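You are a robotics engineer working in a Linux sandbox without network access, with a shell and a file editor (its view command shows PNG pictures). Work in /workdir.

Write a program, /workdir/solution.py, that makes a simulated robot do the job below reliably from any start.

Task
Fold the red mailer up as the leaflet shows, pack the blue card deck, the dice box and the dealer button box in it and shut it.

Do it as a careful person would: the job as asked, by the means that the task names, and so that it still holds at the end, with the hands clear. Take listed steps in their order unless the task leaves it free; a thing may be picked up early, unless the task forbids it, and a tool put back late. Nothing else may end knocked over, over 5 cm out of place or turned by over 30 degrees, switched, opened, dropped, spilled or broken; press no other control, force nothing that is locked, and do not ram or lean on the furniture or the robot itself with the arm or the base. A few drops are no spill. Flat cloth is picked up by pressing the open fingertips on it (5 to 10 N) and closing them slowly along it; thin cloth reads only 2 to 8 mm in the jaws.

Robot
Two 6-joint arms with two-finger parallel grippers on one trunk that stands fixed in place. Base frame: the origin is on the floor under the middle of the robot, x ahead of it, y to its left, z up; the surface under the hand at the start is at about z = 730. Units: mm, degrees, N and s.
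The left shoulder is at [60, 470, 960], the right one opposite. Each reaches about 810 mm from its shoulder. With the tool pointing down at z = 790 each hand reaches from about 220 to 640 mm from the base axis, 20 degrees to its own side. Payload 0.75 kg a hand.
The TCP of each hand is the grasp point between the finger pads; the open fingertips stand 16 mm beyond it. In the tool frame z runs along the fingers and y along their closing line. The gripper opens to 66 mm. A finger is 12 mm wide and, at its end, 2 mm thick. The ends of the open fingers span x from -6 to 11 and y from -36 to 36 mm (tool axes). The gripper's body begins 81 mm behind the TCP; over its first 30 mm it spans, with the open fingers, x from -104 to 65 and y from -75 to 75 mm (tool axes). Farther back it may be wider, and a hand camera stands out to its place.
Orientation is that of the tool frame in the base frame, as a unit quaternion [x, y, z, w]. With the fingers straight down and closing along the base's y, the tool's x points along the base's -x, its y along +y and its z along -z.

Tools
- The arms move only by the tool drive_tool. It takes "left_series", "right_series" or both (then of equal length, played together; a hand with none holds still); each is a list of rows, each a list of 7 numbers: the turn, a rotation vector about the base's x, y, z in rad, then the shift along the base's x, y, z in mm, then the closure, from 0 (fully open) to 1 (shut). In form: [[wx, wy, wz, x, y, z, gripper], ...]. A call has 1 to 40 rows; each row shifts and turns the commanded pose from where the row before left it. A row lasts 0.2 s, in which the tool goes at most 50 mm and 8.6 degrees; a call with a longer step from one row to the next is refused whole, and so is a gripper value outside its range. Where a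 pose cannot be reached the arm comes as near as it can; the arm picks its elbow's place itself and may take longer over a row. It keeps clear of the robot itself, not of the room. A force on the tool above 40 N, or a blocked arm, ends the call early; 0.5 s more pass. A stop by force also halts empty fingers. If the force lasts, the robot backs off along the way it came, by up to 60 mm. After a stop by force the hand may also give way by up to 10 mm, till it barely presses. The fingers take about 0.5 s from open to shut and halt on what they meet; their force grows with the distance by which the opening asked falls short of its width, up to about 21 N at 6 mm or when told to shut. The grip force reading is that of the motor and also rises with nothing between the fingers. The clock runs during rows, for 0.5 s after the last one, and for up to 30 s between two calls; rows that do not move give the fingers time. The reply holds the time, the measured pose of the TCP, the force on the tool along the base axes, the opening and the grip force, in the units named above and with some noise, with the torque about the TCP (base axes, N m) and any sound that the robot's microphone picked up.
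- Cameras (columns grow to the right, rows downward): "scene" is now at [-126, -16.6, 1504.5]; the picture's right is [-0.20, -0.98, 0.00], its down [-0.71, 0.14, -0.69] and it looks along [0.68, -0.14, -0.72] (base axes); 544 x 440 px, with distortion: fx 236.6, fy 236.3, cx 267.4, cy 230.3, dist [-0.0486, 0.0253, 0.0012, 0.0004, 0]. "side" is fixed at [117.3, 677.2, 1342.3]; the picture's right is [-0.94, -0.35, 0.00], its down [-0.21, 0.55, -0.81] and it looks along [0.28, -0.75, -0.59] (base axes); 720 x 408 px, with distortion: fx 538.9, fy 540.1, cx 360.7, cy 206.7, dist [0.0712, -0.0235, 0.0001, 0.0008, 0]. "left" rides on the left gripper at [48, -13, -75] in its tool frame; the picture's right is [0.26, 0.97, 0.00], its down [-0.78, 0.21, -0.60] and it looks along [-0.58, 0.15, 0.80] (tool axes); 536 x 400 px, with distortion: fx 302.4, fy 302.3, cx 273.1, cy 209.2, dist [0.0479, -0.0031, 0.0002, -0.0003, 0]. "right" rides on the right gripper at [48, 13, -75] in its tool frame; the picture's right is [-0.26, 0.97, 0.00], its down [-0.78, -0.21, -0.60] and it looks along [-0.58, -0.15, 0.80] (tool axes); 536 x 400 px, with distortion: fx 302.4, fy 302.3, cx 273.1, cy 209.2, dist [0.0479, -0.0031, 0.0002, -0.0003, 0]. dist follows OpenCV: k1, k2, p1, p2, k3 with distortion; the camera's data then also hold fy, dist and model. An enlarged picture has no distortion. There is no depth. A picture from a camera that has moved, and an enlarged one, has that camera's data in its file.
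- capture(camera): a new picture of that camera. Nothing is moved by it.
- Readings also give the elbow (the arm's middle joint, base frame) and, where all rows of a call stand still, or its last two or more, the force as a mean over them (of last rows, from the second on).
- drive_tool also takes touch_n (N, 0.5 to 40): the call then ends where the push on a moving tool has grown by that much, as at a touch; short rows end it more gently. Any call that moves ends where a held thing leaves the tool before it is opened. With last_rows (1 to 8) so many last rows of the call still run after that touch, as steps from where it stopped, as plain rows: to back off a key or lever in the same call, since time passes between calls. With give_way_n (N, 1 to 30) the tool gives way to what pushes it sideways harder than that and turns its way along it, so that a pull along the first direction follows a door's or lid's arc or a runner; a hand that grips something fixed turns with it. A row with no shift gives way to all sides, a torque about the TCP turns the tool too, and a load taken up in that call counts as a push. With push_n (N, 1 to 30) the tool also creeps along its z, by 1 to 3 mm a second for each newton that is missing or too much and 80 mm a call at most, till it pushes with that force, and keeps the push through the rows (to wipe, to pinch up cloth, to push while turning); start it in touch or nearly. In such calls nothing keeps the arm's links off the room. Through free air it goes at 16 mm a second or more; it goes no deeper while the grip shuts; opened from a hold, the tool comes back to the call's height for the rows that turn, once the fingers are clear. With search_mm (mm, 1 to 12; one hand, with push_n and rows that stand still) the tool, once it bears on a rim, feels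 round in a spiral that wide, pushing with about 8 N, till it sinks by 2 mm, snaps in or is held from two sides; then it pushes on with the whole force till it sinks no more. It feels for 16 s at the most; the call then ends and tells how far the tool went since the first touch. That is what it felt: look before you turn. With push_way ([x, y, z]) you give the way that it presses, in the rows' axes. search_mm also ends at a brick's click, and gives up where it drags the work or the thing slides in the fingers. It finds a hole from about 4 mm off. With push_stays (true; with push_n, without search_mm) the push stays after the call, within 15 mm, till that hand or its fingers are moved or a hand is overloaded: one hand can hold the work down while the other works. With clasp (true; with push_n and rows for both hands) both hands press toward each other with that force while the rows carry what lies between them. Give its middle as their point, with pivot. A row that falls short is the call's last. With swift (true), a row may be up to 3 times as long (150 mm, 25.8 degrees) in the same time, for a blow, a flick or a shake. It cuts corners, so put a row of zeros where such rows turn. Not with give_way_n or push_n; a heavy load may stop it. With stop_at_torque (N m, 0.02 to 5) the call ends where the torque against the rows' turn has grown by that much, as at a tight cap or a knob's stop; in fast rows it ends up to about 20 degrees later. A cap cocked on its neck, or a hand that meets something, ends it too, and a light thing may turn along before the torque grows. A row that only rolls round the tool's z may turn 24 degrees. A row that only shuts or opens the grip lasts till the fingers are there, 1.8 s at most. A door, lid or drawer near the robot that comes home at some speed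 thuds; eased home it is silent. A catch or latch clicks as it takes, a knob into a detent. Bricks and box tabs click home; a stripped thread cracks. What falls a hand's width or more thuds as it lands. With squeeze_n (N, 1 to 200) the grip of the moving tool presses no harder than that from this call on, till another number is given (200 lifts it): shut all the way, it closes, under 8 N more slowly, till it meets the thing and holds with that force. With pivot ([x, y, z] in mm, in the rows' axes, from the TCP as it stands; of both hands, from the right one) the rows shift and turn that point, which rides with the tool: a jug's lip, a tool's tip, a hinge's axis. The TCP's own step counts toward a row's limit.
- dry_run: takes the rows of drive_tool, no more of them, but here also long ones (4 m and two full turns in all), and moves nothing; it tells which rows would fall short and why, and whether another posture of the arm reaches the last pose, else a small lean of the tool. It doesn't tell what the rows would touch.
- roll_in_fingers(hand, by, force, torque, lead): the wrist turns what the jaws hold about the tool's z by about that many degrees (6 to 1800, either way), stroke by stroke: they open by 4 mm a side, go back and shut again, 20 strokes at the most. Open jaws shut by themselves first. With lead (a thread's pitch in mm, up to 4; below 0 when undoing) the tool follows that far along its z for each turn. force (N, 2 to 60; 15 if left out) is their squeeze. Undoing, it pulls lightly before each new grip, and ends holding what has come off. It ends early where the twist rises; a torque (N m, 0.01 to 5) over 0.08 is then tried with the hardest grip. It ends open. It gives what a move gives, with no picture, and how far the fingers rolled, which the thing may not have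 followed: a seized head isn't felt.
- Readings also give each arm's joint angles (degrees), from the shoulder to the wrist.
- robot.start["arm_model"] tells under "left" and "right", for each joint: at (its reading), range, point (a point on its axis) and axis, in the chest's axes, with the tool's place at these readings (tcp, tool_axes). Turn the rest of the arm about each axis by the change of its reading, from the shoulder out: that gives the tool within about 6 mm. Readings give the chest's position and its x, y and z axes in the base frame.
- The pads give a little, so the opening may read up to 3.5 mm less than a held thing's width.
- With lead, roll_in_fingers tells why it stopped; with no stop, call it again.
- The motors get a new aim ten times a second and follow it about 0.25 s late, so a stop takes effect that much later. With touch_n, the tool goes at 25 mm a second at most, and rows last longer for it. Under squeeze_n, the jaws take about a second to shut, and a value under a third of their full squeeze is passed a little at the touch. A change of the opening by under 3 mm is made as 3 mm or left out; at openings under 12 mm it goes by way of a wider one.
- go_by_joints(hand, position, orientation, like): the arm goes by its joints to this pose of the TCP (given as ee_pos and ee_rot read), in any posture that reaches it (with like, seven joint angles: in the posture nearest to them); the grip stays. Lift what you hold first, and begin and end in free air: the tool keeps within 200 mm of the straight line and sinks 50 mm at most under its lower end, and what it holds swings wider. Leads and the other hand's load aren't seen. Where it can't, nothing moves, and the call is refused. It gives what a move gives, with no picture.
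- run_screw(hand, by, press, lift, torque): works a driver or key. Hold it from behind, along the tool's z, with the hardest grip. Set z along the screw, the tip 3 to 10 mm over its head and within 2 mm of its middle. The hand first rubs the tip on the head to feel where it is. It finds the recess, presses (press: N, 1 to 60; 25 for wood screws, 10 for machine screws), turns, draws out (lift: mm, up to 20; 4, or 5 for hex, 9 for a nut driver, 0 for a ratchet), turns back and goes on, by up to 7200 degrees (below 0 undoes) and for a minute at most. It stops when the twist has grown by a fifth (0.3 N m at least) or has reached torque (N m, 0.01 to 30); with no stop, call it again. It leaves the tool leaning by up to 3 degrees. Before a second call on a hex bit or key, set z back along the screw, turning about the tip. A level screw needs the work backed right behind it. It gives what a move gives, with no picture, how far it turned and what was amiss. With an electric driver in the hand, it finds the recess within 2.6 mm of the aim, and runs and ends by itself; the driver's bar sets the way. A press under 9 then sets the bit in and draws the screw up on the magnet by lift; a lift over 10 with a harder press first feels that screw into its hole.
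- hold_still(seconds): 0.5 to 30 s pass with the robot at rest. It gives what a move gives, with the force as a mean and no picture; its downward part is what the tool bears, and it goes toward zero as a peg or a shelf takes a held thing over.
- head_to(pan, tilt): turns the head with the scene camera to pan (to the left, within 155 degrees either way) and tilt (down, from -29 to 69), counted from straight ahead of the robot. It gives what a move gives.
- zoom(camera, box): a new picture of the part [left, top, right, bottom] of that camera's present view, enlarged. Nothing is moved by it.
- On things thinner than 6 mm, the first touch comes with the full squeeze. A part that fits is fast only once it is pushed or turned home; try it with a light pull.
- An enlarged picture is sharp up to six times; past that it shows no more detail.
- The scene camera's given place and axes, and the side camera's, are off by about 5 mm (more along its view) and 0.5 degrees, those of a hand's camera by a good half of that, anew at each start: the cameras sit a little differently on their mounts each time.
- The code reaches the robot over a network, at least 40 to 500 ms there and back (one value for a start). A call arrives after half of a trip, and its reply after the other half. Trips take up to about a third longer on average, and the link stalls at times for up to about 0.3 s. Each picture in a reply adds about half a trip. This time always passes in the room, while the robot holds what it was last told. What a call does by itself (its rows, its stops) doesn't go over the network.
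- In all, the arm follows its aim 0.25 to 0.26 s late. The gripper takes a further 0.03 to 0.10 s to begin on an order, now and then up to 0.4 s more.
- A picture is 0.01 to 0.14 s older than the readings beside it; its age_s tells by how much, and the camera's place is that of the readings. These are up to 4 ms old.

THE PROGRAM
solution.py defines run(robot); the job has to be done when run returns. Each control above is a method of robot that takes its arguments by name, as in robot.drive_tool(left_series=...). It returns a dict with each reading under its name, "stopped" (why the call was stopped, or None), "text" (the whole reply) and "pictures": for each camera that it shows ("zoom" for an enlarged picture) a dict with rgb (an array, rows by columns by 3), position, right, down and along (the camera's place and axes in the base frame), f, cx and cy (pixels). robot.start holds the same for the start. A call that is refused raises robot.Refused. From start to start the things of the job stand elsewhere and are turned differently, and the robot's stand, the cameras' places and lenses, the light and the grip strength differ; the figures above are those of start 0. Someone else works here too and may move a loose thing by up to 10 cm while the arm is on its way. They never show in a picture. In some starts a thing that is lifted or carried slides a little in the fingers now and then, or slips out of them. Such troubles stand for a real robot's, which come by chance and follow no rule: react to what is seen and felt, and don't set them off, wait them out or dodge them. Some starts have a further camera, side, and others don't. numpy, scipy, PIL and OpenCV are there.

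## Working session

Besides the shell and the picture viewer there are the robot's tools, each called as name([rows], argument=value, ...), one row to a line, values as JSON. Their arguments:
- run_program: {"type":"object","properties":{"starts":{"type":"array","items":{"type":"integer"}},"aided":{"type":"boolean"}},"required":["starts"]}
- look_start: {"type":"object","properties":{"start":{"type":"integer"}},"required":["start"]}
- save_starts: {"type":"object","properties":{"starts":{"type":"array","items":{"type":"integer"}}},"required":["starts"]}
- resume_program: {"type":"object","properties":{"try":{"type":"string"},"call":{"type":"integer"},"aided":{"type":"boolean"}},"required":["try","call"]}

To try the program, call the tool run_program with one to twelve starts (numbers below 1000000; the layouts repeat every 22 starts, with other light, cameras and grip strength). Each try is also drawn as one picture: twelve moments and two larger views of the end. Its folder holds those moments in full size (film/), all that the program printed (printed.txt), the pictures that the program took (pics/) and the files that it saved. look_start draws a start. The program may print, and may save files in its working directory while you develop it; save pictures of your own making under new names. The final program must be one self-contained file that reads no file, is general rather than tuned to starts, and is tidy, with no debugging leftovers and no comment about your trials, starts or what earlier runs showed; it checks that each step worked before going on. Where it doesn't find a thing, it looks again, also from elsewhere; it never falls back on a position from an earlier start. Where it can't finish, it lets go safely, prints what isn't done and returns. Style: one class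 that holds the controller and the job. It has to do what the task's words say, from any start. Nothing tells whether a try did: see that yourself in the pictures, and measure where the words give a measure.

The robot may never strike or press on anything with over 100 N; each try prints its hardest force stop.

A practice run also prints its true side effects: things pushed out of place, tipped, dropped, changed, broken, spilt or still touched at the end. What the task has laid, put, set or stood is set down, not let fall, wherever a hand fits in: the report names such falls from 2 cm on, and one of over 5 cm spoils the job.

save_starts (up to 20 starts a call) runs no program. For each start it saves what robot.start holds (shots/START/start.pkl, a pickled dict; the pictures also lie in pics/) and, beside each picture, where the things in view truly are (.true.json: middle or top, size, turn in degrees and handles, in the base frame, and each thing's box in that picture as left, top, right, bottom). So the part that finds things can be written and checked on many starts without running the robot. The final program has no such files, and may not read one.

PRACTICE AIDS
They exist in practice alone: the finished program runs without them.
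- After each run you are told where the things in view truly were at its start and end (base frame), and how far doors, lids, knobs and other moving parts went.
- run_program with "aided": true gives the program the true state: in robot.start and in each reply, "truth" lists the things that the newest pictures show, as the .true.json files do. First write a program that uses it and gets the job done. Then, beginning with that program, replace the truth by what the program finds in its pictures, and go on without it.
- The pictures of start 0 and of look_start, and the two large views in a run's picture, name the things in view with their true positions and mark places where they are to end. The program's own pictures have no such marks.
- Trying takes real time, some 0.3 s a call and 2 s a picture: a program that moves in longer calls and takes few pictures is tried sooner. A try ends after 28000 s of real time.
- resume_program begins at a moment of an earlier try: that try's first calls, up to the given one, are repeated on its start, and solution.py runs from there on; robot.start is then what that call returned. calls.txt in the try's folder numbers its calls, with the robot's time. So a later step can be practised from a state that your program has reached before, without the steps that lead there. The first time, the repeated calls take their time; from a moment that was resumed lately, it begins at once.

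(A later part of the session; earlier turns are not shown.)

```bash
cd /workdir && cat src/a_head.py
```

```text
"""Folds the red mailer, packs the three things into it and shuts it.

Lengths are in mm, forces in N. The mailer's own axes have their origin under the middle of its floor:
u runs toward the lid, v to the left and w up. A waypoint is (position, orientation, closure, force).
"""
from functools import partial

import cv2
import numpy as np
from scipy.ndimage import map_coordinates
from scipy.optimize import least_squares
from scipy.spatial.transform import Rotation

SIDE = {'left': 1, 'right': -1}
OTHER = {'left': 'right', 'right': 'left'}
TABLE = 730.0
UP = np.array([0.0, 0.0, 1.0])

# The arm: link lengths, and per joint its friction band, its sag under weight and its give under a push.
UPPER, UPPER_BEND, FORE, HAND = np.hypot(300, 60), np.arctan2(60, 300), 300.0, 199.75
PLAY = np.radians([0.29, 0.63, 0.38, 0.12, 0.12, 0.27])
SAG = np.radians([0, 0.21, 0.15, 1.1, 0.3, 0])
GIVE = 1 / np.array([100.0, 265, 300, 100, 80, 20])
OPENING, TIP = 66.0, 16.0
PLATE_EDGE = [(183, -900, 810), (183, 900, 810), (0, 900, 810), (0, -900, 810)]


def unit(v):
    v = np.asarray(v, float)
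    return v / np.linalg.norm(v)


def turn(vector):
    return cv2.Rodrigues(np.asarray(vector, float))[0]


def turn_of(matrix):
    return Rotation.from_matrix(matrix).as_rotvec()


def rot_x(a):
    c, s = np.cos(a), np.sin(a)
    return np.array([[1, 0, 0], [0, c, -s], [0, s, c]])


def rot_y(a):
    c, s = np.cos(a), np.sin(a)
    return np.array([[c, 0, s], [0, 1, 0], [-s, 0, c]])


def rot_z(a):
    c, s = np.cos(a), np.sin(a)
    return np.array([[c, -s, 0], [s, c, 0], [0, 0, 1]])


def frame(z, y):
    """The tool's orientation with its fingers along z, closing as nearly along y as may be."""
    z = unit(z)
    y = unit(np.asarray(y, float) - z * np.dot(y, z))
    return np.column_stack([np.cross(y, z), y, z])


def lean(tilt, toward):
    """The direction that leans from straight down by `tilt` degrees toward the bearing `toward`."""
    t, a = np.radians([tilt, toward])
    return np.array([np.sin(t) * np.cos(a), np.sin(t) * np.sin(a), -np.cos(t)])


def wrap(angle, period=360):
    return (angle + period / 2) % period - period / 2


def chain(hand, q):
    """The TCP, the tool's orientation, and a point on and the direction of each joint's axis."""
    s = -SIDE[hand]
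    shoulder_turn = rot_z(s * q[0])
    fore_turn = shoulder_turn @ rot_y(q[1] + q[2])
    wrist_turn = fore_turn @ rot_z(s * q[3])
    R = wrist_turn @ rot_y(q[4]) @ rot_z(s * q[5])
    shoulder = np.array([60.0, -470.0 * s, 960.0])
    elbow = shoulder + (shoulder_turn @ rot_y(q[1] + UPPER_BEND))[:, 2] * UPPER
    wrist = elbow + fore_turn[:, 2] * FORE
    axes = [s * UP, shoulder_turn[:, 1], shoulder_turn[:, 1], s * fore_turn[:, 2], wrist_turn[:, 1], s * R[:, 2]]
    return wrist + R[:, 2] * HAND, R, np.array([shoulder, shoulder, elbow, wrist, wrist, wrist]), np.array(axes)


def forward(hand, q):
    return chain(hand, q)[:2]


def inverse(hand, p, R):
    s = -SIDE[hand]
    w = p - R[:, 2] * HAND - [60.0, -470.0 * s, 960.0]
    heading, out = np.arctan2(w[1], w[0]), np.hypot(w[0], w[1])
    bend = np.arccos(np.clip((w @ w - UPPER ** 2 - FORE ** 2) / (2 * UPPER * FORE), -1, 1))
    slant = np.arctan2(out, w[2]) - np.arctan2(FORE * np.sin(bend), UPPER + FORE * np.cos(bend))
    M = (rot_z(heading) @ rot_y(slant + bend)).T @ R
    return np.array([s * heading, slant - UPPER_BEND, bend + UPPER_BEND, s * np.arctan2(M[1, 2], M[0, 2]),
                     np.arccos(np.clip(M[2, 2], -1, 1)), s * np.arctan2(M[2, 1], -M[2, 0])])


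def weight_torque(hand, q):
    """The torque (N m) of the arm's own weight at each joint."""
    p, R, at, axes = chain(hand, q)
    torque = np.zeros(6)
    for centre, mass, n in (((at[1] + at[2]) / 2, 0.9, 2), ((at[2] + at[3]) / 2, 0.7, 3),
                            (p + R @ [-15, 0, -110], 0.7, 6)):
        arm = centre - at[:n]
        torque[:n] += (axes[:n, 0] * arm[:, 1] - axes[:n, 1] * arm[:, 0]) * mass * 9.81e-3
    return torque


def bent(hand, q, errors):
    """The tool's true pose at the joint readings q. Errors: six offsets, six flexes, the shoulder's shift."""
    p, R = forward(hand, q + errors[:6] - errors[6:12] * weight_torque(hand, q))
    return p + errors[12:15], R


def blank_panels():
    """name: (parent, point on the crease, crease axis, outline), all in the flat blank's axes."""
    def both(half):
        return half + [(u, -v) for u, v in half[::-1]]
    panels = {
        'floor': (None, (0, 0), (0, 1), both([(-59, 98), (59, 98)])),
        'front': ('floor', (-59, 0), (0, 1), both([(-115, 0), (-118, 8), (-126.4, 12.5), (-126.4, 95), (-59, 95)])),
        'back': ('floor', (59, 0), (0, -1), both([(59, 95), (127, 95)])),
        'lid': ('back', (127, 0), (0, -1), both([(127, 87), (241.5, 87)])),
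        'tuck': ('lid', (241.5, 0), (0, -1), both([(241.5, 82), (283, 82.2), (292.7, 79.3), (300, 72), (303, 62.5)]))}
    ear = [(61.5, 95), (62.5, 146), (67, 150.6), (108.7, 150.6), (122.8, 126), (124, 95)]
    wing = [(128.5, 87), (131.6, 98), (137.4, 110), (146.5, 122), (161.4, 135), (178, 145.8), (213.3, 145.8), (234.6, 87)]
    for hand, s in SIDE.items():
        for name, parent, crease, outline in (
                ('front ear', 'front', 95, [(-u, v) for u, v in ear]),
                ('back ear', 'back', 95, ear),
                ('wing', 'lid', 87, wing),
                ('outer', 'floor', 98.3, [(-60, 98), (-60, 166.3), (60, 166.3), (60, 98)]),
                ('top', hand + ' outer', 166.3, [(-56, 166.3), (-56, 173.1), (56, 173.1), (56, 166.3)]),
                ('inner', hand + ' top', 173.1, [(-56, 173.1), (-53, 240), (53, 240), (56, 173.1)])):
            panels[hand + ' ' + name] = (parent, (0, s * crease), (s, 0), [(u, s * v) for u, v in outline])
    return panels


PANELS = blank_panels()
CREASES = list(PANELS)[1:]
CARD = 3.0


def fold(angles):
    """Each panel's turn and shift in the mailer's axes, for crease angles in degrees."""
    placed = {}
    for name, (parent, point, axis, _) in PANELS.items():
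        R0, p0 = placed[parent] if parent else (np.eye(3), UP * CARD / 2)
        R = turn(np.radians(angles.get(name, 0)) * np.array([*axis, 0.0]))
        point = np.array([*point, 0.0])
        placed[name] = R0 @ R, p0 + R0 @ (point - R @ point)
    return placed


def outline_samples(pitch=4.0):
    """Short pieces of all outlines: their panel, middle, half length, outward normal and if they show the flutes."""
    pieces = []
    for k, (name, (_, _, _, outline)) in enumerate(PANELS.items()):
        corners = np.array(outline, 'f4')
        sense = np.sign(cv2.contourArea(corners, True))
        for a, b in zip(corners, np.roll(corners, -1, 0)):
            n = int(np.ceil(np.linalg.norm(b - a) / pitch))
            for t in (np.arange(n) + 0.5) / n:
                middle, out = a + (b - a) * t, sense * unit([b[1] - a[1], a[0] - b[0]])
                beyond = tuple(map(float, middle + out))
                crease = any(cv2.pointPolygonTest(np.array(p[3], 'f4'), beyond, False) > 0 for p in PANELS.values())
                pieces.append((k, [*middle, 0], [*(b - a) / n / 2, 0], [*out, 0], not crease and abs(out[0]) > 0.6))
    return [np.array(column) for column in zip(*pieces)]


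def panel_tables():
    """A raster of each panel's area in the flat blank, and which creases carry which panel."""
    areas, carried = np.zeros((len(PANELS), 640, 640), 'u1'), np.zeros((len(PANELS), len(CREASES)))
    for k, name in enumerate(PANELS):
        cv2.fillPoly(areas[k], [np.round(np.array(PANELS[name][3]) + 320).astype('i4')], 1)
        while name != 'floor':
            carried[k, CREASES.index(name)] = 1
            name = PANELS[name][0]
    return areas, carried


EDGE_OF, EDGE_AT, EDGE_HALF, EDGE_OUT, EDGE_FLUTED = outline_samples()
AREAS, CARRIED = panel_tables()


def placed_panels(state):
    """All panels' turns and shifts in the base frame. A state is x, y, heading and the crease angles."""
    M = rot_z(np.radians(state[2]))
    turns, shifts = zip(*fold(dict(zip(CREASES, state[3:]))).values())
    return M @ np.array(turns), np.array(shifts) @ M.T + [state[0], state[1], TABLE]


def project(view, points):
    d = (np.asarray(points, float) - view['place']) @ view['axes'].T
    return view['centre'] + view['f'] * d[..., :2] / np.maximum(d[..., 2:], 5)


def shifted(view, by):
    """The view with its camera shifted by by[:3] and turned by by[3:]."""
    return dict(view, place=view['place'] + by[:3], axes=view['axes'] @ turn(by[3:]).T)


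def true_camera(view, errors):
    """A camera's true place and axes. A hand's errors are those of its arm, then of its camera's mount."""
    place, axes = view['given']
    if view['camera'] == 'scene':
        return place + errors[:3], axes @ turn(errors[3:]).T
    (read_p, read_R), (p, R) = forward(view['camera'], view['joints']), bent(view['camera'], view['joints'], errors)
    return p + R @ (read_R.T @ (place - read_p) + errors[15:18]), axes @ read_R @ turn(errors[18:]).T @ R.T


def redraw(image, view, other, size):
    """An image of one view as another view from the same place shows it."""
    source, target = (np.array([[v['f'], 0, v['centre'][0]], [0, v['f'], v['centre'][1]], [0, 0, 1]]) @ v['axes']
                      for v in (view, other))
    return cv2.warpPerspective(image, target @ np.linalg.inv(source), size)


def overhead(view, middle, size, pitch, angle=0.0):
    """The view redrawn as from straight above: the level plane round `middle` at `pitch` mm a pixel."""
    c, s = np.cos(np.radians(angle)), np.sin(np.radians(angle))
    size = tuple(int(side / pitch) for side in size)
    plan = dict(place=view['place'], axes=np.array([[c, s, 0], [s, -c, 0], [0, 0, -1]]), centre=np.zeros(2),
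                f=(view['place'][2] - middle[2]) / pitch)
    plan['centre'] = (np.array(size) - 1) / 2 - project(plan, middle)
    return dict(plan, **{key: redraw(view[key], view, plan, size) for key in ('rgb', 'card', 'clear')})


def on_level(view, pixel, z):
    ray = np.array([*(np.asarray(pixel) - view['centre']) / view['f'], 1]) @ view['axes']
    return view['place'] + ray * (z - view['place'][2]) / ray[2]


def draw_mailer(view, state, fine=2):
    """The card as the view would show it (1 red, 0 not), with its edge pieces and which of them are in sight."""
    turns, shifts = placed_panels(state)
    height, width = view['clear'].shape
    image = np.zeros((height * fine, width * fine), 'u1')

    def pixels(points):
        return np.round((np.clip(project(view, points), -2000, 2000) * fine + (fine - 1) / 2) * 16).astype('i4')

    for R, p, (_, _, _, outline) in zip(turns, shifts, PANELS.values()):
        middle = np.array(outline) @ R[:, :2].T + p
        upper, lower = pixels(middle + R[:, 2] * CARD / 2), pixels(middle - R[:, 2] * CARD / 2)
        rims = np.stack([upper, np.roll(upper, 1, 0), np.roll(lower, 1, 0), lower], 1)
        for polygon in (upper, lower, *rims):
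            cv2.fillPoly(image, [polygon], 255, shift=4)
    slit = int(2 * fine * view['f'] / max(80, (shifts[0] - view['place']) @ view['axes'][2]))
    image = cv2.morphologyEx(image, cv2.MORPH_CLOSE, np.ones((2 * slit + 1, 2 * slit + 1), 'u1'))
    at, half, out = (np.einsum('nij,nj->ni', turns[EDGE_OF], v) for v in (EDGE_AT, EDGE_HALF, EDGE_OUT))
    at += shifts[EDGE_OF]
    ray = at - view['place']
    seen = ray @ view['axes'][2] > 30
    for k, (R, p) in enumerate(zip(turns, shifts)):
        reach = ((p - view['place']) @ R[:, 2]) / (ray @ R[:, 2] + 1e-9)
        hit = np.clip((view['place'] + ray * reach[:, None] - p) @ R[:, :2] + 320.5, 0, 639).astype(int)
        seen &= ~((reach > 0) & ((1 - reach) * np.linalg.norm(ray, axis=1) > 3) & (AREAS[k, hit[:, 1], hit[:, 0]] > 0))
    cut = seen & EDGE_FLUTED & ((ray * out).sum(1) < 0) & (at[:, 2] > TABLE + 6)
    across = turns[EDGE_OF, :, 2] * CARD * 0.4
    corners = np.stack([at + half + across, at - half + across, at - half - across, at + half - across], 1)
    cv2.fillPoly(image, list(pixels(corners[cut])), 80, shift=4)
    return cv2.resize(image, (width, height), interpolation=cv2.INTER_AREA).astype('f4') / 255, at, half, seen


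def blur(image, sigma):
    return cv2.GaussianBlur(image, (0, 0), sigma)


def match_edges(view, state, scale, reach):
    """Slides the drawn edges across the picture: the pieces that were found, where, and their normals."""
    drawn, at, half, seen = draw_mailer(view, state)
    pieces = np.nonzero(seen)[0]
    middle = project(view, at[pieces])
    normal = (project(view, at[pieces] + half[pieces]) - middle)[:, ::-1] * [1, -1]
    normal /= np.linalg.norm(normal, axis=1, keepdims=True) + 1e-9
    n = int(reach / scale * 2)

    def profile(image, count):
        along = middle[:, None] + normal[:, None] * (np.arange(-count, count + 1) * scale / 2)[:, None]
        return map_coordinates(image, [along[..., 1], along[..., 0]], order=1)

    pattern = profile(blur(drawn, 0.8 * scale), 8)
    shown, clear = (np.lib.stride_tricks.sliding_window_view(profile(image, n + 8), 17, axis=1)
                    for image in (blur(view['card'], 0.5 * scale), view['clear']))
    cost = (clear * (shown - pattern[:, None]) ** 2).mean(2) + (1 - clear.mean(2)) * pattern.var(1)[:, None] * 0.8
    rows = np.arange(len(pieces))
    best = (cost + pattern.var(1)[:, None] * 0.3 * np.linspace(-1, 1, 2 * n + 1) ** 2).argmin(1)
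    inner = np.clip(best, 1, 2 * n - 1)
    before, here, after = (cost[rows, inner + k] for k in (-1, 0, 1))
    offset = (inner - n + np.clip((before - after) / (2 * (before - 2 * here + after) + 1e-9), -1, 1)) * scale / 2
    centred = np.abs(np.diff(pattern[:, 4:13], axis=1)).sum(1) > 0.3
    usable = centred & (clear[rows, best].min(1) > 0.9) & (clear[:, n, 8] > 0.5)
    found = usable & (best == inner) & (here < 0.7 * pattern.var(1))
    return pieces[found], (middle + normal * offset[:, None])[found], normal[found], usable.sum()


def edge_misses(view, state, pieces, targets, normals):
    """How far the pieces lie from their matches, and how that changes with the state and with the camera."""
    turns, shifts = placed_panels(state)
    at = np.einsum('nij,nj->ni', turns[EDGE_OF[pieces]], EDGE_AT[pieces]) + shifts[EDGE_OF[pieces]]
    d = (at - view['place']) @ view['axes'].T
    pull = np.c_[normals, -(normals * d[:, :2]).sum(1) / d[:, 2]] * (view['f'] / d[:, 2:]) @ view['axes']
    hinge = np.array([R @ [*p[1], 0] for R, p in zip(turns, PANELS.values())]) + shifts
    axis = np.array([R @ [*p[2], 0] for R, p in zip(turns, PANELS.values())])
    swing = np.einsum('nki,ni->nk', np.cross(axis[1:], at[:, None] - hinge[1:]), pull) * CARRIED[EDGE_OF[pieces]]
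    by_state = np.c_[pull[:, :2], np.radians(np.c_[np.cross(at - shifts[0], pull)[:, 2], swing])]
    by_camera = -np.c_[pull, np.cross(at - view['place'], pull)]
    return ((project(view, at) - targets) * normals).sum(1), by_state, by_camera


def fit_mailer(views, state, spread, passes, expected=None):
    """Fits the state, and each camera's error, to the views; `spread` is how far each value may be expected to stray.

    Gives the state, the cameras' errors, their joint covariance, and the number and share of the edges that fit."""
    n = len(state)
    prior = np.r_[state if expected is None else expected, np.zeros(6 * len(views))]
    stiffness = np.diag(1 / np.concatenate([spread, *(view['spread'] for view in views)]) ** 2)
    x = np.r_[state, prior[n:]]
    for scale, reach in passes:
        matches = [match_edges(shifted(view, x[n + 6 * k:][:6]), x[:n], scale, reach) for k, view in enumerate(views)]
        for width in (reach / 2, reach / 4, reach / 6, reach / 6):
            normal, gradient, good = stiffness.copy(), stiffness @ (x - prior), 0
            for k, (view, match) in enumerate(zip(views, matches)):
                miss, by_state, by_camera = edge_misses(shifted(view, x[n + 6 * k:][:6]), x[:n], *match[:3])
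                slope = np.zeros((len(miss), len(x)))
                slope[:, :n], slope[:, n + 6 * k:n + 6 * k + 6] = by_state, by_camera
                weight = 0.4 / scale ** 2 / (1 + (miss / (1.5 * width)) ** 2) ** 2
                normal += slope.T * weight @ slope
                gradient += slope.T @ (weight * miss)
                good += int((np.abs(miss) < 1.5).sum())
            x = x - np.linalg.solve(normal, gradient)
    return x[:n], x[n:].reshape(-1, 6), np.linalg.inv(normal), good, good / max(1, sum(m[3] for m in matches))


def mismatch(views, state):
    """How much of the views the drawn card gets wrong, in mm² at the mailer."""
    total = 0.0
    for view in views:
        wrong = blur((draw_mailer(view, state, 1)[0] - view['card']) * view['clear'], 1.2) ** 2
        total += wrong.sum() * (np.linalg.norm(view['place'] - [*state[:2], TABLE]) / view['f']) ** 2
    return total


def search_mailer(view, state, headings):
    """The place and heading at which the mailer, folded as in `state`, covers the most card and the least else."""
    plan = overhead(view, np.array([330.0, 0.0, TABLE]), (1100, 1500), 4)
    evidence = (2 * plan['card'] - 1) * plan['clear']
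    best = (-np.inf, state)
    for heading in headings:
        trial = np.r_[330.0, 0.0, heading, state[3:]]
        drawn = draw_mailer(plan, trial, 1)[0]
        x, y, w, h = cv2.boundingRect((drawn > 0).astype('u1'))
        _, score, _, (i, j) = cv2.minMaxLoc(cv2.matchTemplate(evidence, drawn[y:y + h, x:x + w], cv2.TM_CCORR))
        if score > best[0]:
            best = score, trial + np.r_[4 * (i - x), -4 * (j - y), np.zeros(len(state) - 2)]
    return best[1]


def block(x, y, z):
    return np.array([(a, b, c) for a in np.linspace(*x, 3) for b in np.linspace(*y, 3) for c in np.linspace(*z, 3)])


def hand_parts(hand, opening):
    """Convex pieces that hold the gripper, as points in the tool's axes."""
    finger = np.vstack([block((-7, 11), (-1, 3), (TIP, TIP)), block((-27, 27), (-1, 25), (-80, -42))])
    finger[:, 1] += opening / 2
    return [finger, finger * [1, -1, 1], block((-29, 29), (-76, 76), (-102, -76)),
            np.vstack([block((-107, -55), (-24, 24), (-130, -82)), block((-30, 0), (-20, 20), (-150, -100))]),
            np.vstack([block((42, 67), (2, 27), (-97, -70)), block((10, 20), (0, 15), (-110, -95))]) * [1, -SIDE[hand], 1],
            block((-42, 32), (-36, 36), (-225, -100))]


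# The things to pack: their size, where each goes in the mailer, and how well a picture must match its top.
THINGS = {'blue card deck': (89, 58, 18), 'dice box': (88, 36, 18), 'dealer button box': (54, 54, 17)}
BERTHS = {'blue card deck': (0, 28, 3), 'dice box': (0, -38, 3), 'dealer button box': (0, 28, 21)}
LIKENESS = {'blue card deck': 0.45, 'dice box': 0.52, 'dealer button box': 0.57}


def symmetry(name):
    return 90 if THINGS[name][0] == THINGS[name][1] else 180


def slopes(image, floor):
    """The directions in which an image brightens, and those of its edges with the angle doubled; up to 1 long."""
    gy, gx = np.gradient(np.atleast_3d(image), axis=(0, 1))
    steep = gx ** 2 + gy ** 2 + floor ** 2
    k = gx.shape[2] // 2
    return np.dstack([np.dstack([gx[..., k], gy[..., k]]) / np.sqrt(steep[..., k:k + 1]),
                      np.dstack([(gx ** 2 - gy ** 2).sum(2), (2 * gx * gy).sum(2)]) / steep.sum(2)[..., None]])


def thing_top(name, pitch):
    """The slopes of the print on a thing's top and the edges of its outline, its length along the columns."""
    length, width = THINGS[name][:2]
    v, u = ((np.arange(4 * n) - (4 * n - 1) / 2) * pitch / 4 for n in (int(width / pitch) + 6, int(length / pitch) + 6))
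    v = v[:, None]

    def box(half_length, half_width, middle=0):
        return (np.abs(u) < half_length) & (np.abs(v - middle) < half_width)

    if name == 'blue card deck':
        bright = box(38.5, 24.5) ^ box(32, 19.5) ^ box(28, 16) ^ box(26, 14.2) ^ (np.hypot(u / 11, v / 10) < 1)
    elif name == 'dice box':
        off = wrap(u, 15.3)
        bright = 0.4 * box(35, 4, -10) + (box(38, 6.7, 6.5) & (np.abs(off) < 6.5) & (np.hypot(off, v - 6.5) > 1.9))
        bright = 1 - bright
    else:
        bright = (np.hypot(u, v) < 22.8) - 0.4 * box(17.5, 3)
    drawn = [blur(cv2.resize(image.astype('f4'), None, fx=0.25, fy=0.25, interpolation=cv2.INTER_AREA), 0.8)
             for image in (bright, box(length / 2, width / 2))]
    top = np.dstack([slopes(drawn[0], 0.2)[..., :2], 0.7 * slopes(drawn[1], 0.2)[..., 2:]])
    return top / np.linalg.norm(top, axis=2).sum()


def match_top(view, name, middle, span, pitch, angles):
    top, best = thing_top(name, pitch), (-1.0, None)
    sigma = max(0.5, 0.7 * pitch * view['f'] / np.linalg.norm(view['place'] - middle))
    view = dict(view, rgb=np.log(blur(view['rgb'], sigma) + 12))
    for angle in angles:
        plan = overhead(view, middle, np.array(top.shape[1::-1]) * pitch + 2 * span, pitch, angle)
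        scores = cv2.matchTemplate(slopes(plan['rgb'], 0.03) * plan['clear'][..., None], top, cv2.TM_CCORR)
        _, score, _, corner = cv2.minMaxLoc(scores)
        if score > best[0]:
            best = score, np.r_[on_level(plan, corner + (np.array(top.shape[1::-1]) - 1) / 2, middle[2])[:2], angle]
    return best


def match_thing(view, name, middle, span):
    """The x, y and bearing of a thing whose top lies within `span` of `middle` and level with it; None if not seen."""
    _, rough = match_top(view, name, middle, span, 2, range(0, 360, 6))
    angles = rough[2] + np.add.outer((0, 180), np.arange(-6, 7)).ravel()
    score, place = match_top(view, name, np.r_[rough[:2], middle[2]], 20, 1, angles)
    return place if score > LIKENESS[name] else None


# Poses of the left hand from which it looks at the flat blank to find its own errors: place, fingers, closing line.
SURVEY = [((420, 280, 890), (0.34, -0.93, -0.17), (-0.76, -0.37, 0.54)),
          ((400, 130, 890), (-0.66, -0.38, -0.64), (-0.44, 0.89, -0.08)),
          ((280, 30, 905), (0.06, -0.07, -1.0), (-0.17, 0.98, -0.08)),
          ((380, 80, 890), (0.54, 0.45, -0.71), (0.64, -0.77, 0.0)),
          ((440, 100, 925), (0.06, -0.07, -1.0), (0.17, -0.98, 0.08)),
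          ((320, 180, 915), (0.0, -0.5, -0.87), (0.77, 0.56, -0.32)),
          ((310, 270, 890), (-0.17, -0.97, -0.17), (-0.56, 0.24, -0.79))]
ARM_SPREAD = np.r_[np.radians([2] * 6), np.radians([0.01, 0.15, 0.15, 0.4, 0.4, 0.4]), 2, 2, 2]
CAMERA_SPREAD = {'hand': np.repeat([2.5, np.radians(0.35)], 3), 'scene': np.repeat([6, np.radians(0.6)], 3)}
FIRST_PASSES = [(6, 48), (4, 28), (2, 12), (1, 6), (1, 4)]
FAR_LIMIT = 606
CROSSWISE, SQUARE = np.array([355.0, -10.0, 89.0]), np.array([358.0, 0.0, 0.0])
```

```bash
cd /workdir && cat src/b_motion.py src/c_see.py
```

```text
class Packer:
    """Drives the two arms, keeps track of the mailer and does the job."""

    def __init__(self, robot):
        self.robot = robot
        self.now = robot.start
        self.errors = {'left': np.zeros(21), 'right': np.zeros(21), 'scene': np.zeros(6)}
        self.press = {h: np.zeros(3) for h in SIDE}
        self.grip = {h: 1 - self.width(h) / OPENING for h in SIDE}
        self.command, self.aim, self.wish, self.way = {}, {}, {}, {}
        for h in SIDE:
            self.resync(h)
        self.scene = self.leaflet = None
        self.state = np.zeros(3 + len(CREASES))
        self.slack = np.full(len(CREASES), 0.3)
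        self.things = {}
        self.clicks = 0
        self.exits = {}
        self.slant = 0
        self.attempt = 0

    # ---- Moving the arms

    def joints(self, hand):
        return np.radians(np.delete(self.now[hand + '_joint angles'], 2))

    def width(self, hand):
        return self.now[hand + '_gripper_width']

    def pose(self, hand):
        return bent(hand, self.joints(hand), self.errors[hand])

    def resync(self, hand, sagging=True):
        """Takes up the arm's command anew from its readings, as after a stop."""
        q = self.joints(hand)
        self.command[hand] = forward(hand, q + sagging * SAG * weight_torque(hand, q))
        self.aim[hand], self.wish[hand], self.way[hand] = self.pose(hand), q, np.zeros(6)
        self.press[hand] = np.zeros(3)

    def steps(self, hand, path, speed, spin):
        """Cuts a path of waypoints into steps of one row each."""
        (p, R), g, f = self.aim[hand], self.grip[hand], self.press[hand]
        out = []
        for p1, R1, g1, f1 in path:
            g1 = g if g1 is None else g1
            f1 = -f1 * UP if np.isscalar(f1) else np.asarray(f1, float)
            q, q1 = inverse(hand, p, R), inverse(hand, p1, R1)
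            w = turn_of(R1 @ R.T)
            by_joints = np.degrees(np.linalg.norm(w)) > 35 or abs(q1[5] - q[5]) > np.pi
            swing = np.degrees(max(np.linalg.norm(w), by_joints * abs(q1[5] - q[5]) * 1.2))
            n = int(np.ceil(max(np.linalg.norm(p1 - p) / speed, swing / spin, np.linalg.norm(f1 - f) / 5, 1)))
            for k in np.arange(1, n + 1) / n:
                Rk = forward(hand, q + (q1 - q) * k)[1] if by_joints else turn(w * k) @ R
                out.append((p + (p1 - p) * k, Rk, g1, f + (f1 - f) * k))
            p, R, g, f = p1, R1, g1, f1
        return out

    def rows(self, hand, steps):
        """Rows that bring the true tool to the steps, making up for the joints' errors, sag, friction and give."""
        rows, errors = [], self.errors[hand]
        for p, R, g, f in steps:
            q = inverse(hand, p - errors[12:15], R)
            load = weight_torque(hand, q)
            _, _, at, axes = chain(hand, q)
            push = np.cross(axes, p + R[:, 2] * TIP - at) @ f / 1000
            q = q - errors[:6] + errors[6:12] * load
            self.way[hand] = np.clip(self.way[hand] + (q - self.wish[hand]) / np.radians(0.1), -1, 1)
            goal_p, goal_R = forward(hand, q + SAG * load + PLAY * self.way[hand] + GIVE * push)
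            last_p, last_R = self.command[hand]
            w, d = turn_of(goal_R @ last_R.T), goal_p - last_p
            w, d = w / max(1, np.linalg.norm(w) / 0.149), d / max(1, np.linalg.norm(d) / 49.5)
            rows.append([float(x) for x in (*w, *d, np.clip(g, 0, 1))])
            self.command[hand] = last_p + d, turn(w) @ last_R
            self.wish[hand], self.aim[hand], self.grip[hand], self.press[hand] = q, (p, R), g, f
        return rows

    def move(self, paths, speed=25, spin=6, rest=0, **options):
        """Plays a path for each hand in `paths`. A stop by force raises InterruptedError."""
        steps = {h: self.steps(h, path, speed, spin) for h, path in paths.items()}
        n = max(len(s) for s in steps.values()) + rest
        for i in range(0, n, 40):
            series = {h + '_series': self.rows(h, (s + s[-1:] * n)[i:min(n, i + 40)]) for h, s in steps.items()}
            try:
                self.now = self.robot.drive_tool(**series, **options)
            except self.robot.Refused as reason:
                for h in steps:
                    self.resync(h)
                raise InterruptedError from reason
            text, stopped = self.now['text'], self.now['stopped']
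            self.clicks += text.count('click')
            blocked = bool(stopped) and 'held thing' not in text
            if stopped or 'out of reach' in text:
                for h in steps:
                    self.resync(h, not blocked)
                if blocked:
                    raise InterruptedError
                if stopped:
                    return self.move({h: self.remaining(h, s[i:]) for h, s in steps.items()}, speed, spin, rest, **options)

    def remaining(self, hand, steps):
        """The steps from the one nearest to the tool on."""
        away = [np.linalg.norm(step[0] - self.aim[hand][0]) for step in steps]
        return steps[np.argmin(away):] if steps else [(*self.aim[hand], None, 0)]

    def learn(self, hand):
        """Folds what the joints missed in free air into the command."""
        miss = np.clip(self.joints(hand) - self.wish[hand], -0.02, 0.02)
        self.command[hand] = forward(hand, inverse(hand, *self.command[hand]) + miss * np.abs(self.way[hand]))
        self.wish[hand] = self.wish[hand] + miss

    def miss(self, hand):
        return self.pose(hand)[0] - self.aim[hand][0]

    def goto(self, paths, tolerance=3.0, tries=2, **options):
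        """A move through free air that is corrected till it ends within the tolerance."""
        for _ in range(tries + 1):
            self.move(paths, **options)
            for h in paths:
                self.learn(h)
            paths = {h: [(*self.aim[h], None, 0)] for h in paths if np.linalg.norm(self.miss(h)) > tolerance}
            options = {'rest': 1}
            if not paths:
                break

    def point(self, uvw):
        """A point given in the mailer's axes, in the base frame."""
        return rot_z(np.radians(self.state[2])) @ np.asarray(uvw, float) + [*self.state[:2], TABLE]

    def local(self, point):
        return (point - self.point((0, 0, 0))) @ rot_z(np.radians(self.state[2]))

    def at(self, uvw, fingers, closing, grip=1, finger=0, force=0):
        """The waypoint with a fingertip at uvw: that on the tool's side `finger` (1 or -1), or their middle (0).

        All is in the mailer's axes; a force that is a plain number presses down."""
        M = rot_z(np.radians(self.state[2]))
        R = M @ frame(fingers, closing)
        force = force if np.isscalar(force) else M @ np.asarray(force, float)
        return self.point(uvw) - R @ [0, finger * OPENING / 2 * (1 - grip), TIP], R, grip, force

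    def on(self, panel, angles, point, fingers, closing, grip=1, finger=0, force=0):
        """Like `at`, but with place and directions in the axes of a panel, folded with these angles."""
        R, p = fold(self.angles(angles))[panel]
        return self.at(R @ point + p, R @ fingers, R @ closing, grip, finger, force)

    def tip(self, hand, finger=0):
        """Where that fingertip truly is, in the mailer's axes."""
        p, R = self.pose(hand)
        return self.local(p + R @ [0, finger * self.width(hand) / 2, TIP])

    def retire(self, *hands, out=400, ahead=300):
        """Takes the hands up and aside, out of the head camera's way."""
        paths = {}
        for h in hands:
            p, R = self.aim[h]
            aside = np.array([ahead, SIDE[h] * out, 930.0])
            paths[h] = [(np.array([*p[:2], max(p[2], 880)]), R, None, 0), (aside, frame(-UP, (0, 1, 0)), None, 0)]
        self.move(paths, speed=35, spin=8)

    def release(self, *hands):
        """Takes the hands off the work, by the way out noted for them or else backward, and retires them."""
        for h in hands:
            p, R = self.aim[h]
            self.move({h: self.exits.pop(h, None) or [(p - 50 * R[:, 2], R, None, 0)]}, speed=14, squeeze_n=200)
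        self.retire(*hands)

    # ---- Seeing

    def robot_pieces(self):
        """Convex clouds of points that hold both arms and the plate that they stand on."""
        pieces = [np.array(PLATE_EDGE)]
        for h in SIDE:
            p, R = self.pose(h)
            pieces += [part @ R.T + p for part in hand_parts(h, self.width(h))]
            shoulder, _, elbow, wrist = chain(h, self.joints(h))[2][:4]
            for a, b in ((shoulder, elbow), (elbow, wrist)):
                pieces.append(np.vstack([block((-38, 38), (-38, 38), (-38, 38)) + c for c in np.linspace(a, b, 4)]))
        return pieces

    def view(self, camera, picture):
        """A picture without distortion, with its camera's true place, its map of red card and its clear pixels."""
        rgb, f, centre = picture['rgb'].astype('f4'), picture['f'], np.array([picture['cx'], picture['cy']])
        clear = np.ones(rgb.shape[:2], 'f4')
        if 'dist' in picture:
            lens, ideal = (np.array([[f, 0, centre[0]], [0, fy, centre[1]], [0, 0, 1]]) for fy in (picture['fy'], f))
            rgb, clear = (cv2.undistort(image, lens, np.asarray(picture['dist']), None, ideal) for image in (rgb, clear))
        given = picture['position'], np.array([picture[k] for k in ('right', 'down', 'along')])
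        q = self.joints(camera) if camera in SIDE else None
        view = dict(camera=camera, rgb=rgb, f=f, centre=centre, given=given, joints=q,
                    spread=np.repeat([1.5, 0.006] if camera in SIDE else [0.05, 0.0001], 3))
        view['place'], view['axes'] = true_camera(view, self.errors[camera])
        for piece in self.robot_pieces():
            ahead = piece[(piece - view['place']) @ view['axes'][2] > 12]
            if len(ahead) > 2:
                cv2.fillConvexPoly(clear, cv2.convexHull(np.round(project(view, ahead)).astype('i4')), 0)
        view['clear'] = cv2.erode(clear, np.ones((7, 7), 'u1'))
        if camera == 'scene' and self.leaflet:
            view['clear'] *= redraw(self.leaflet['card'], self.leaflet, view, clear.shape[::-1]) < 0.2
        redness = (rgb[..., 0] - rgb[..., 1]) / (rgb[..., 0] + rgb[..., 1] + 8)
        shown = redness[view['clear'] > 0.5]
        red, plain = np.median(np.r_[shown[shown > 0.34], 0.5]), np.median(np.r_[shown[shown < 0.12], 0.0])
        view['card'] = np.clip((redness - plain) / (red - plain) * 1.4 - 0.2, 0, 1).astype('f4')
        return view

    def capture(self, camera):
        return self.view(camera, self.robot.capture(camera=camera)['pictures'][camera])

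    def enlarge(self, points, margin=30):
        """The head camera's enlarged view of the given points."""
        whole, seen = self.scene['size'], project(self.scene, points)
        part = max((np.ptp(seen, axis=0) + margin * self.scene['f'] / 450) / whole)
        half = whole / 2 * min(part, 1)
        middle = np.clip((seen.min(0) + seen.max(0)) / 2, half, whole - half)
        box = [float(x) for x in (*middle - half, *middle + half)]
        return self.view('scene', self.robot.zoom(camera='scene', box=box)['pictures']['zoom'])

    def mailer_view(self, margin=30):
        turns, shifts = placed_panels(self.state)
        corners = np.vstack([np.array(p[3]) @ R[:, :2].T + s for p, R, s in zip(PANELS.values(), turns, shifts)])
        corners = np.vstack([corners, *(self.point((0, 0, 0)) + [0, 200 * s, 0] for s in SIDE.values())])
        return self.enlarge(np.maximum(corners, [220, -2000, 0]), margin)

    def table_view(self):
        return self.enlarge(block((220, 620), (-430, 430), (TABLE, TABLE)))

    def angle(self, crease):
        return self.state[3 + CREASES.index(crease)]

    def angles(self, changes=()):
        return {**dict(zip(CREASES, self.state[3:])), **dict(changes)}

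    def spot(self, panel, point, changes=()):
        R, p = fold(self.angles(changes))[panel]
        return R @ point + p

    def expect(self, angles, slack=8):
        """Notes the angles at which creases should now stand, and how surely, for the next look to start from."""
        for crease, angle in angles.items():
            self.state[3 + CREASES.index(crease)] = angle
            self.slack[CREASES.index(crease)] = slack

    def settle(self, views, state, ranges):
        """Fits the mailer near `state`, trying each crease in `ranges` at all of its angles there."""
        expected, spread = state, np.r_[15, 15, 6, self.slack]
        state = fit_mailer(views, state, np.r_[spread[:3], np.minimum(self.slack, 1.5)], [(4, 32), (2, 12)])[0]
        for _ in range(2):
            for crease, (low, high) in ranges.items():
                k = 3 + CREASES.index(crease)
                trials = np.tile(state, (int((high - low) / 5) + 2, 1))
                trials[1:, k] = np.linspace(low, high, len(trials) - 1)
                state = min(trials, key=lambda trial: mismatch(views, trial) + 1.5 * abs(trial[k] - expected[k]))
            state, _, _, good, share = fit_mailer(views, state, spread, [(3, 18), (2, 10), (1, 6), (1, 4)])
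        return state, share * (good > 50)

    def look(self, ranges=None, hands=()):
        """Brings the mailer's state up to date; where it isn't found as expected, it is searched for."""
        ranges = ranges or {}
        for attempt in range(3):
            views = [self.mailer_view(30 + 60 * attempt)] + [self.capture(h) for h in (SIDE if attempt else hands)]
            state, share = self.settle(views, self.state, ranges)
            if share < 0.68:
                headings = self.state[2] + np.arange(-48, 49, 6)
                other = self.settle(views, search_mailer(self.table_view(), self.state, headings), ranges)
                state, share = max((state, share), other, key=lambda fit: fit[1])
            if share > 0.55:
                self.state = state
                return
        raise RuntimeError('the mailer is not seen as it should be')

    def hover(self, paths_of, tolerance=6):
        """Brings hands over the mailer and looks again; tells if it still lies where it did."""
        before = self.state[:3].copy()
        self.goto(paths_of, tolerance, speed=30, spin=8)
        self.look()
        return np.abs(self.state[:3] - before).max() < 8

    def find_blank(self):
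        """Finds the flat blank anywhere on the table; gives the head camera's view of it."""
        for _ in range(3):
            self.state = search_mailer(self.table_view(), self.state, range(-180, 180, 6))
            view = self.mailer_view(50)
            view['spread'] = CAMERA_SPREAD['scene']
            self.state, _, _, good, share = fit_mailer([view], self.state, np.r_[30, 30, 10, self.slack], FIRST_PASSES)
            if good > 100 and share > 0.6:
                return view
        raise RuntimeError('the flat mailer is not found')

    def sighting(self, view):
        """Where a camera truly is by its view of the flat blank, and how firmly that is known; None if unclear."""
        place, axes = true_camera(view, self.errors[view['camera']])
        view = dict(view, place=place, axes=axes, spread=np.repeat([20, 0.07], 3))
        for nudge in np.vstack([np.zeros(3), axes * 0.09, axes * -0.09]):
            start = shifted(view, np.r_[0, 0, 0, nudge])
            _, error, cover, good, share = fit_mailer([start], self.state, np.full(len(self.state), 1e-3), FIRST_PASSES)
            if good > 60 and share > 0.75:
                found = shifted(start, error[0])
                scatter = np.diag(np.repeat([0.5, 0.002], 3) ** 2) * (view['camera'] in SIDE)
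                return view, found['place'], found['axes'], np.linalg.inv(np.linalg.cholesky(cover[-6:, -6:] + scatter))

    def solve_errors(self, views):
        """Sets the errors of arms and cameras, and the blank's pose, that best explain the views; tells if they do."""
        sightings = [s for s in map(self.sighting, views) if s]
        spread = np.r_[np.tile(np.r_[ARM_SPREAD, CAMERA_SPREAD['hand']], 2), CAMERA_SPREAD['scene'], 15, 15, 2]
        middle = np.array([*self.state[:2], 0])

        def split(x):
            left, right, scene, blank = np.split(x * spread, [21, 42, 48])
            return {'left': left, 'right': right, 'scene': scene}, blank

        def misses(x):
            errors, blank = split(x)
            M, out = rot_z(np.radians(blank[2])), []
            for view, place, axes, firmness in sightings:
                p, A = true_camera(view, errors[view['camera']])
                out.append(firmness @ np.r_[p - M @ (place - middle) - middle - [*blank[:2], 0], turn_of(A.T @ axes @ M.T)])
            return np.array(out)

        x, weights = np.zeros(len(spread)), np.ones((len(sightings), 1))
        for _ in range(3):
            x = least_squares(lambda x: np.r_[x, (misses(x) * weights).ravel()], x, method='lm', ftol=1e-3).x
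            weights = 1 / np.sqrt(1 + (misses(x) ** 2).mean(1, keepdims=True) / 3)
        self.errors, blank = split(x)
        self.state[:3] += blank
        sound = [s[0]['camera'] for s, weight in zip(sightings, weights) if weight > 0.6]
        return 'scene' in sound and min(map(sound.count, SIDE)) >= 5

    def note_leaflet(self):
        """Notes where the head camera sees the leaflet's red drawings, so as not to take them for card later."""
        view = self.enlarge(block((640, 680), (-280, 280), (TABLE + 20, TABLE + 240)), 0)
        blank = cv2.dilate(draw_mailer(view, self.state, 1)[0], np.ones((9, 9), 'u1'))
        red = (view['card'] > 0.3) * (blank == 0) * view['clear']
        red[max(0, int(project(view, (605, 0, TABLE))[1])):] = 0
        self.leaflet = dict(view, rgb=None, card=cv2.dilate(red, np.ones((3, 3), 'u1')))

    def calibrate(self):
        """Each hand looks at the flat blank from several poses, which tells where hands and cameras truly are."""
        self.robot.head_to(pan=0, tilt=58)
        self.retire(*SIDE)
        whole = self.capture('scene')
        self.scene = {key: whole[key] for key in ('place', 'axes', 'f', 'centre')}
        self.scene['size'] = np.array(whole['clear'].shape[::-1], float)
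        for _ in range(4):
            views = [self.find_blank()]
            across = np.clip(self.point((70, 0, 0))[1], -60, 60)
            for hand, s in SIDE.items():
                mirror = np.array([1, s, 1])
                for place, fingers, closing in SURVEY:
                    goal = place * mirror + [0, across, 0], frame(fingers * mirror, closing * mirror * s), 0, 0
                    self.move({hand: [goal]}, speed=35, spin=8, rest=2)
                    views.append(self.capture(hand))
                self.retire(hand)
            before = self.state.copy()
            self.find_blank()
            if np.abs(self.state - before)[:3].max() < 2.5:
                self.solve_errors(views)
                sound = self.solve_errors(views)
                self.aim = {h: self.pose(h) for h in SIDE}
                if sound:
                    self.note_leaflet()
                    return True
        raise RuntimeError('the hands could not be calibrated on the flat mailer')

    def find_thing(self, name):
        """Searches the table for a thing; gives its x, y and bearing."""
        top = TABLE + THINGS[name][2]
        sides = (1, -1) if self.things.get(name, (0, 1 if name == 'blue card deck' else -1))[1] > 0 else (-1, 1)
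        for out, ahead in ((500, 230), (180, 250), (330, 480), (400, 300)):
            for s in sides:
                view = self.enlarge(block((200, 660), (-30 * s, 640 * s), (top, top)), 0)
                place = match_thing(view, name, np.array([400, 300 * s, top]), 340)
                if place is not None:
                    self.things[name] = place
                    return place
            self.retire(*SIDE, out=out, ahead=ahead)
        raise RuntimeError(f'the {name} is not found')
```

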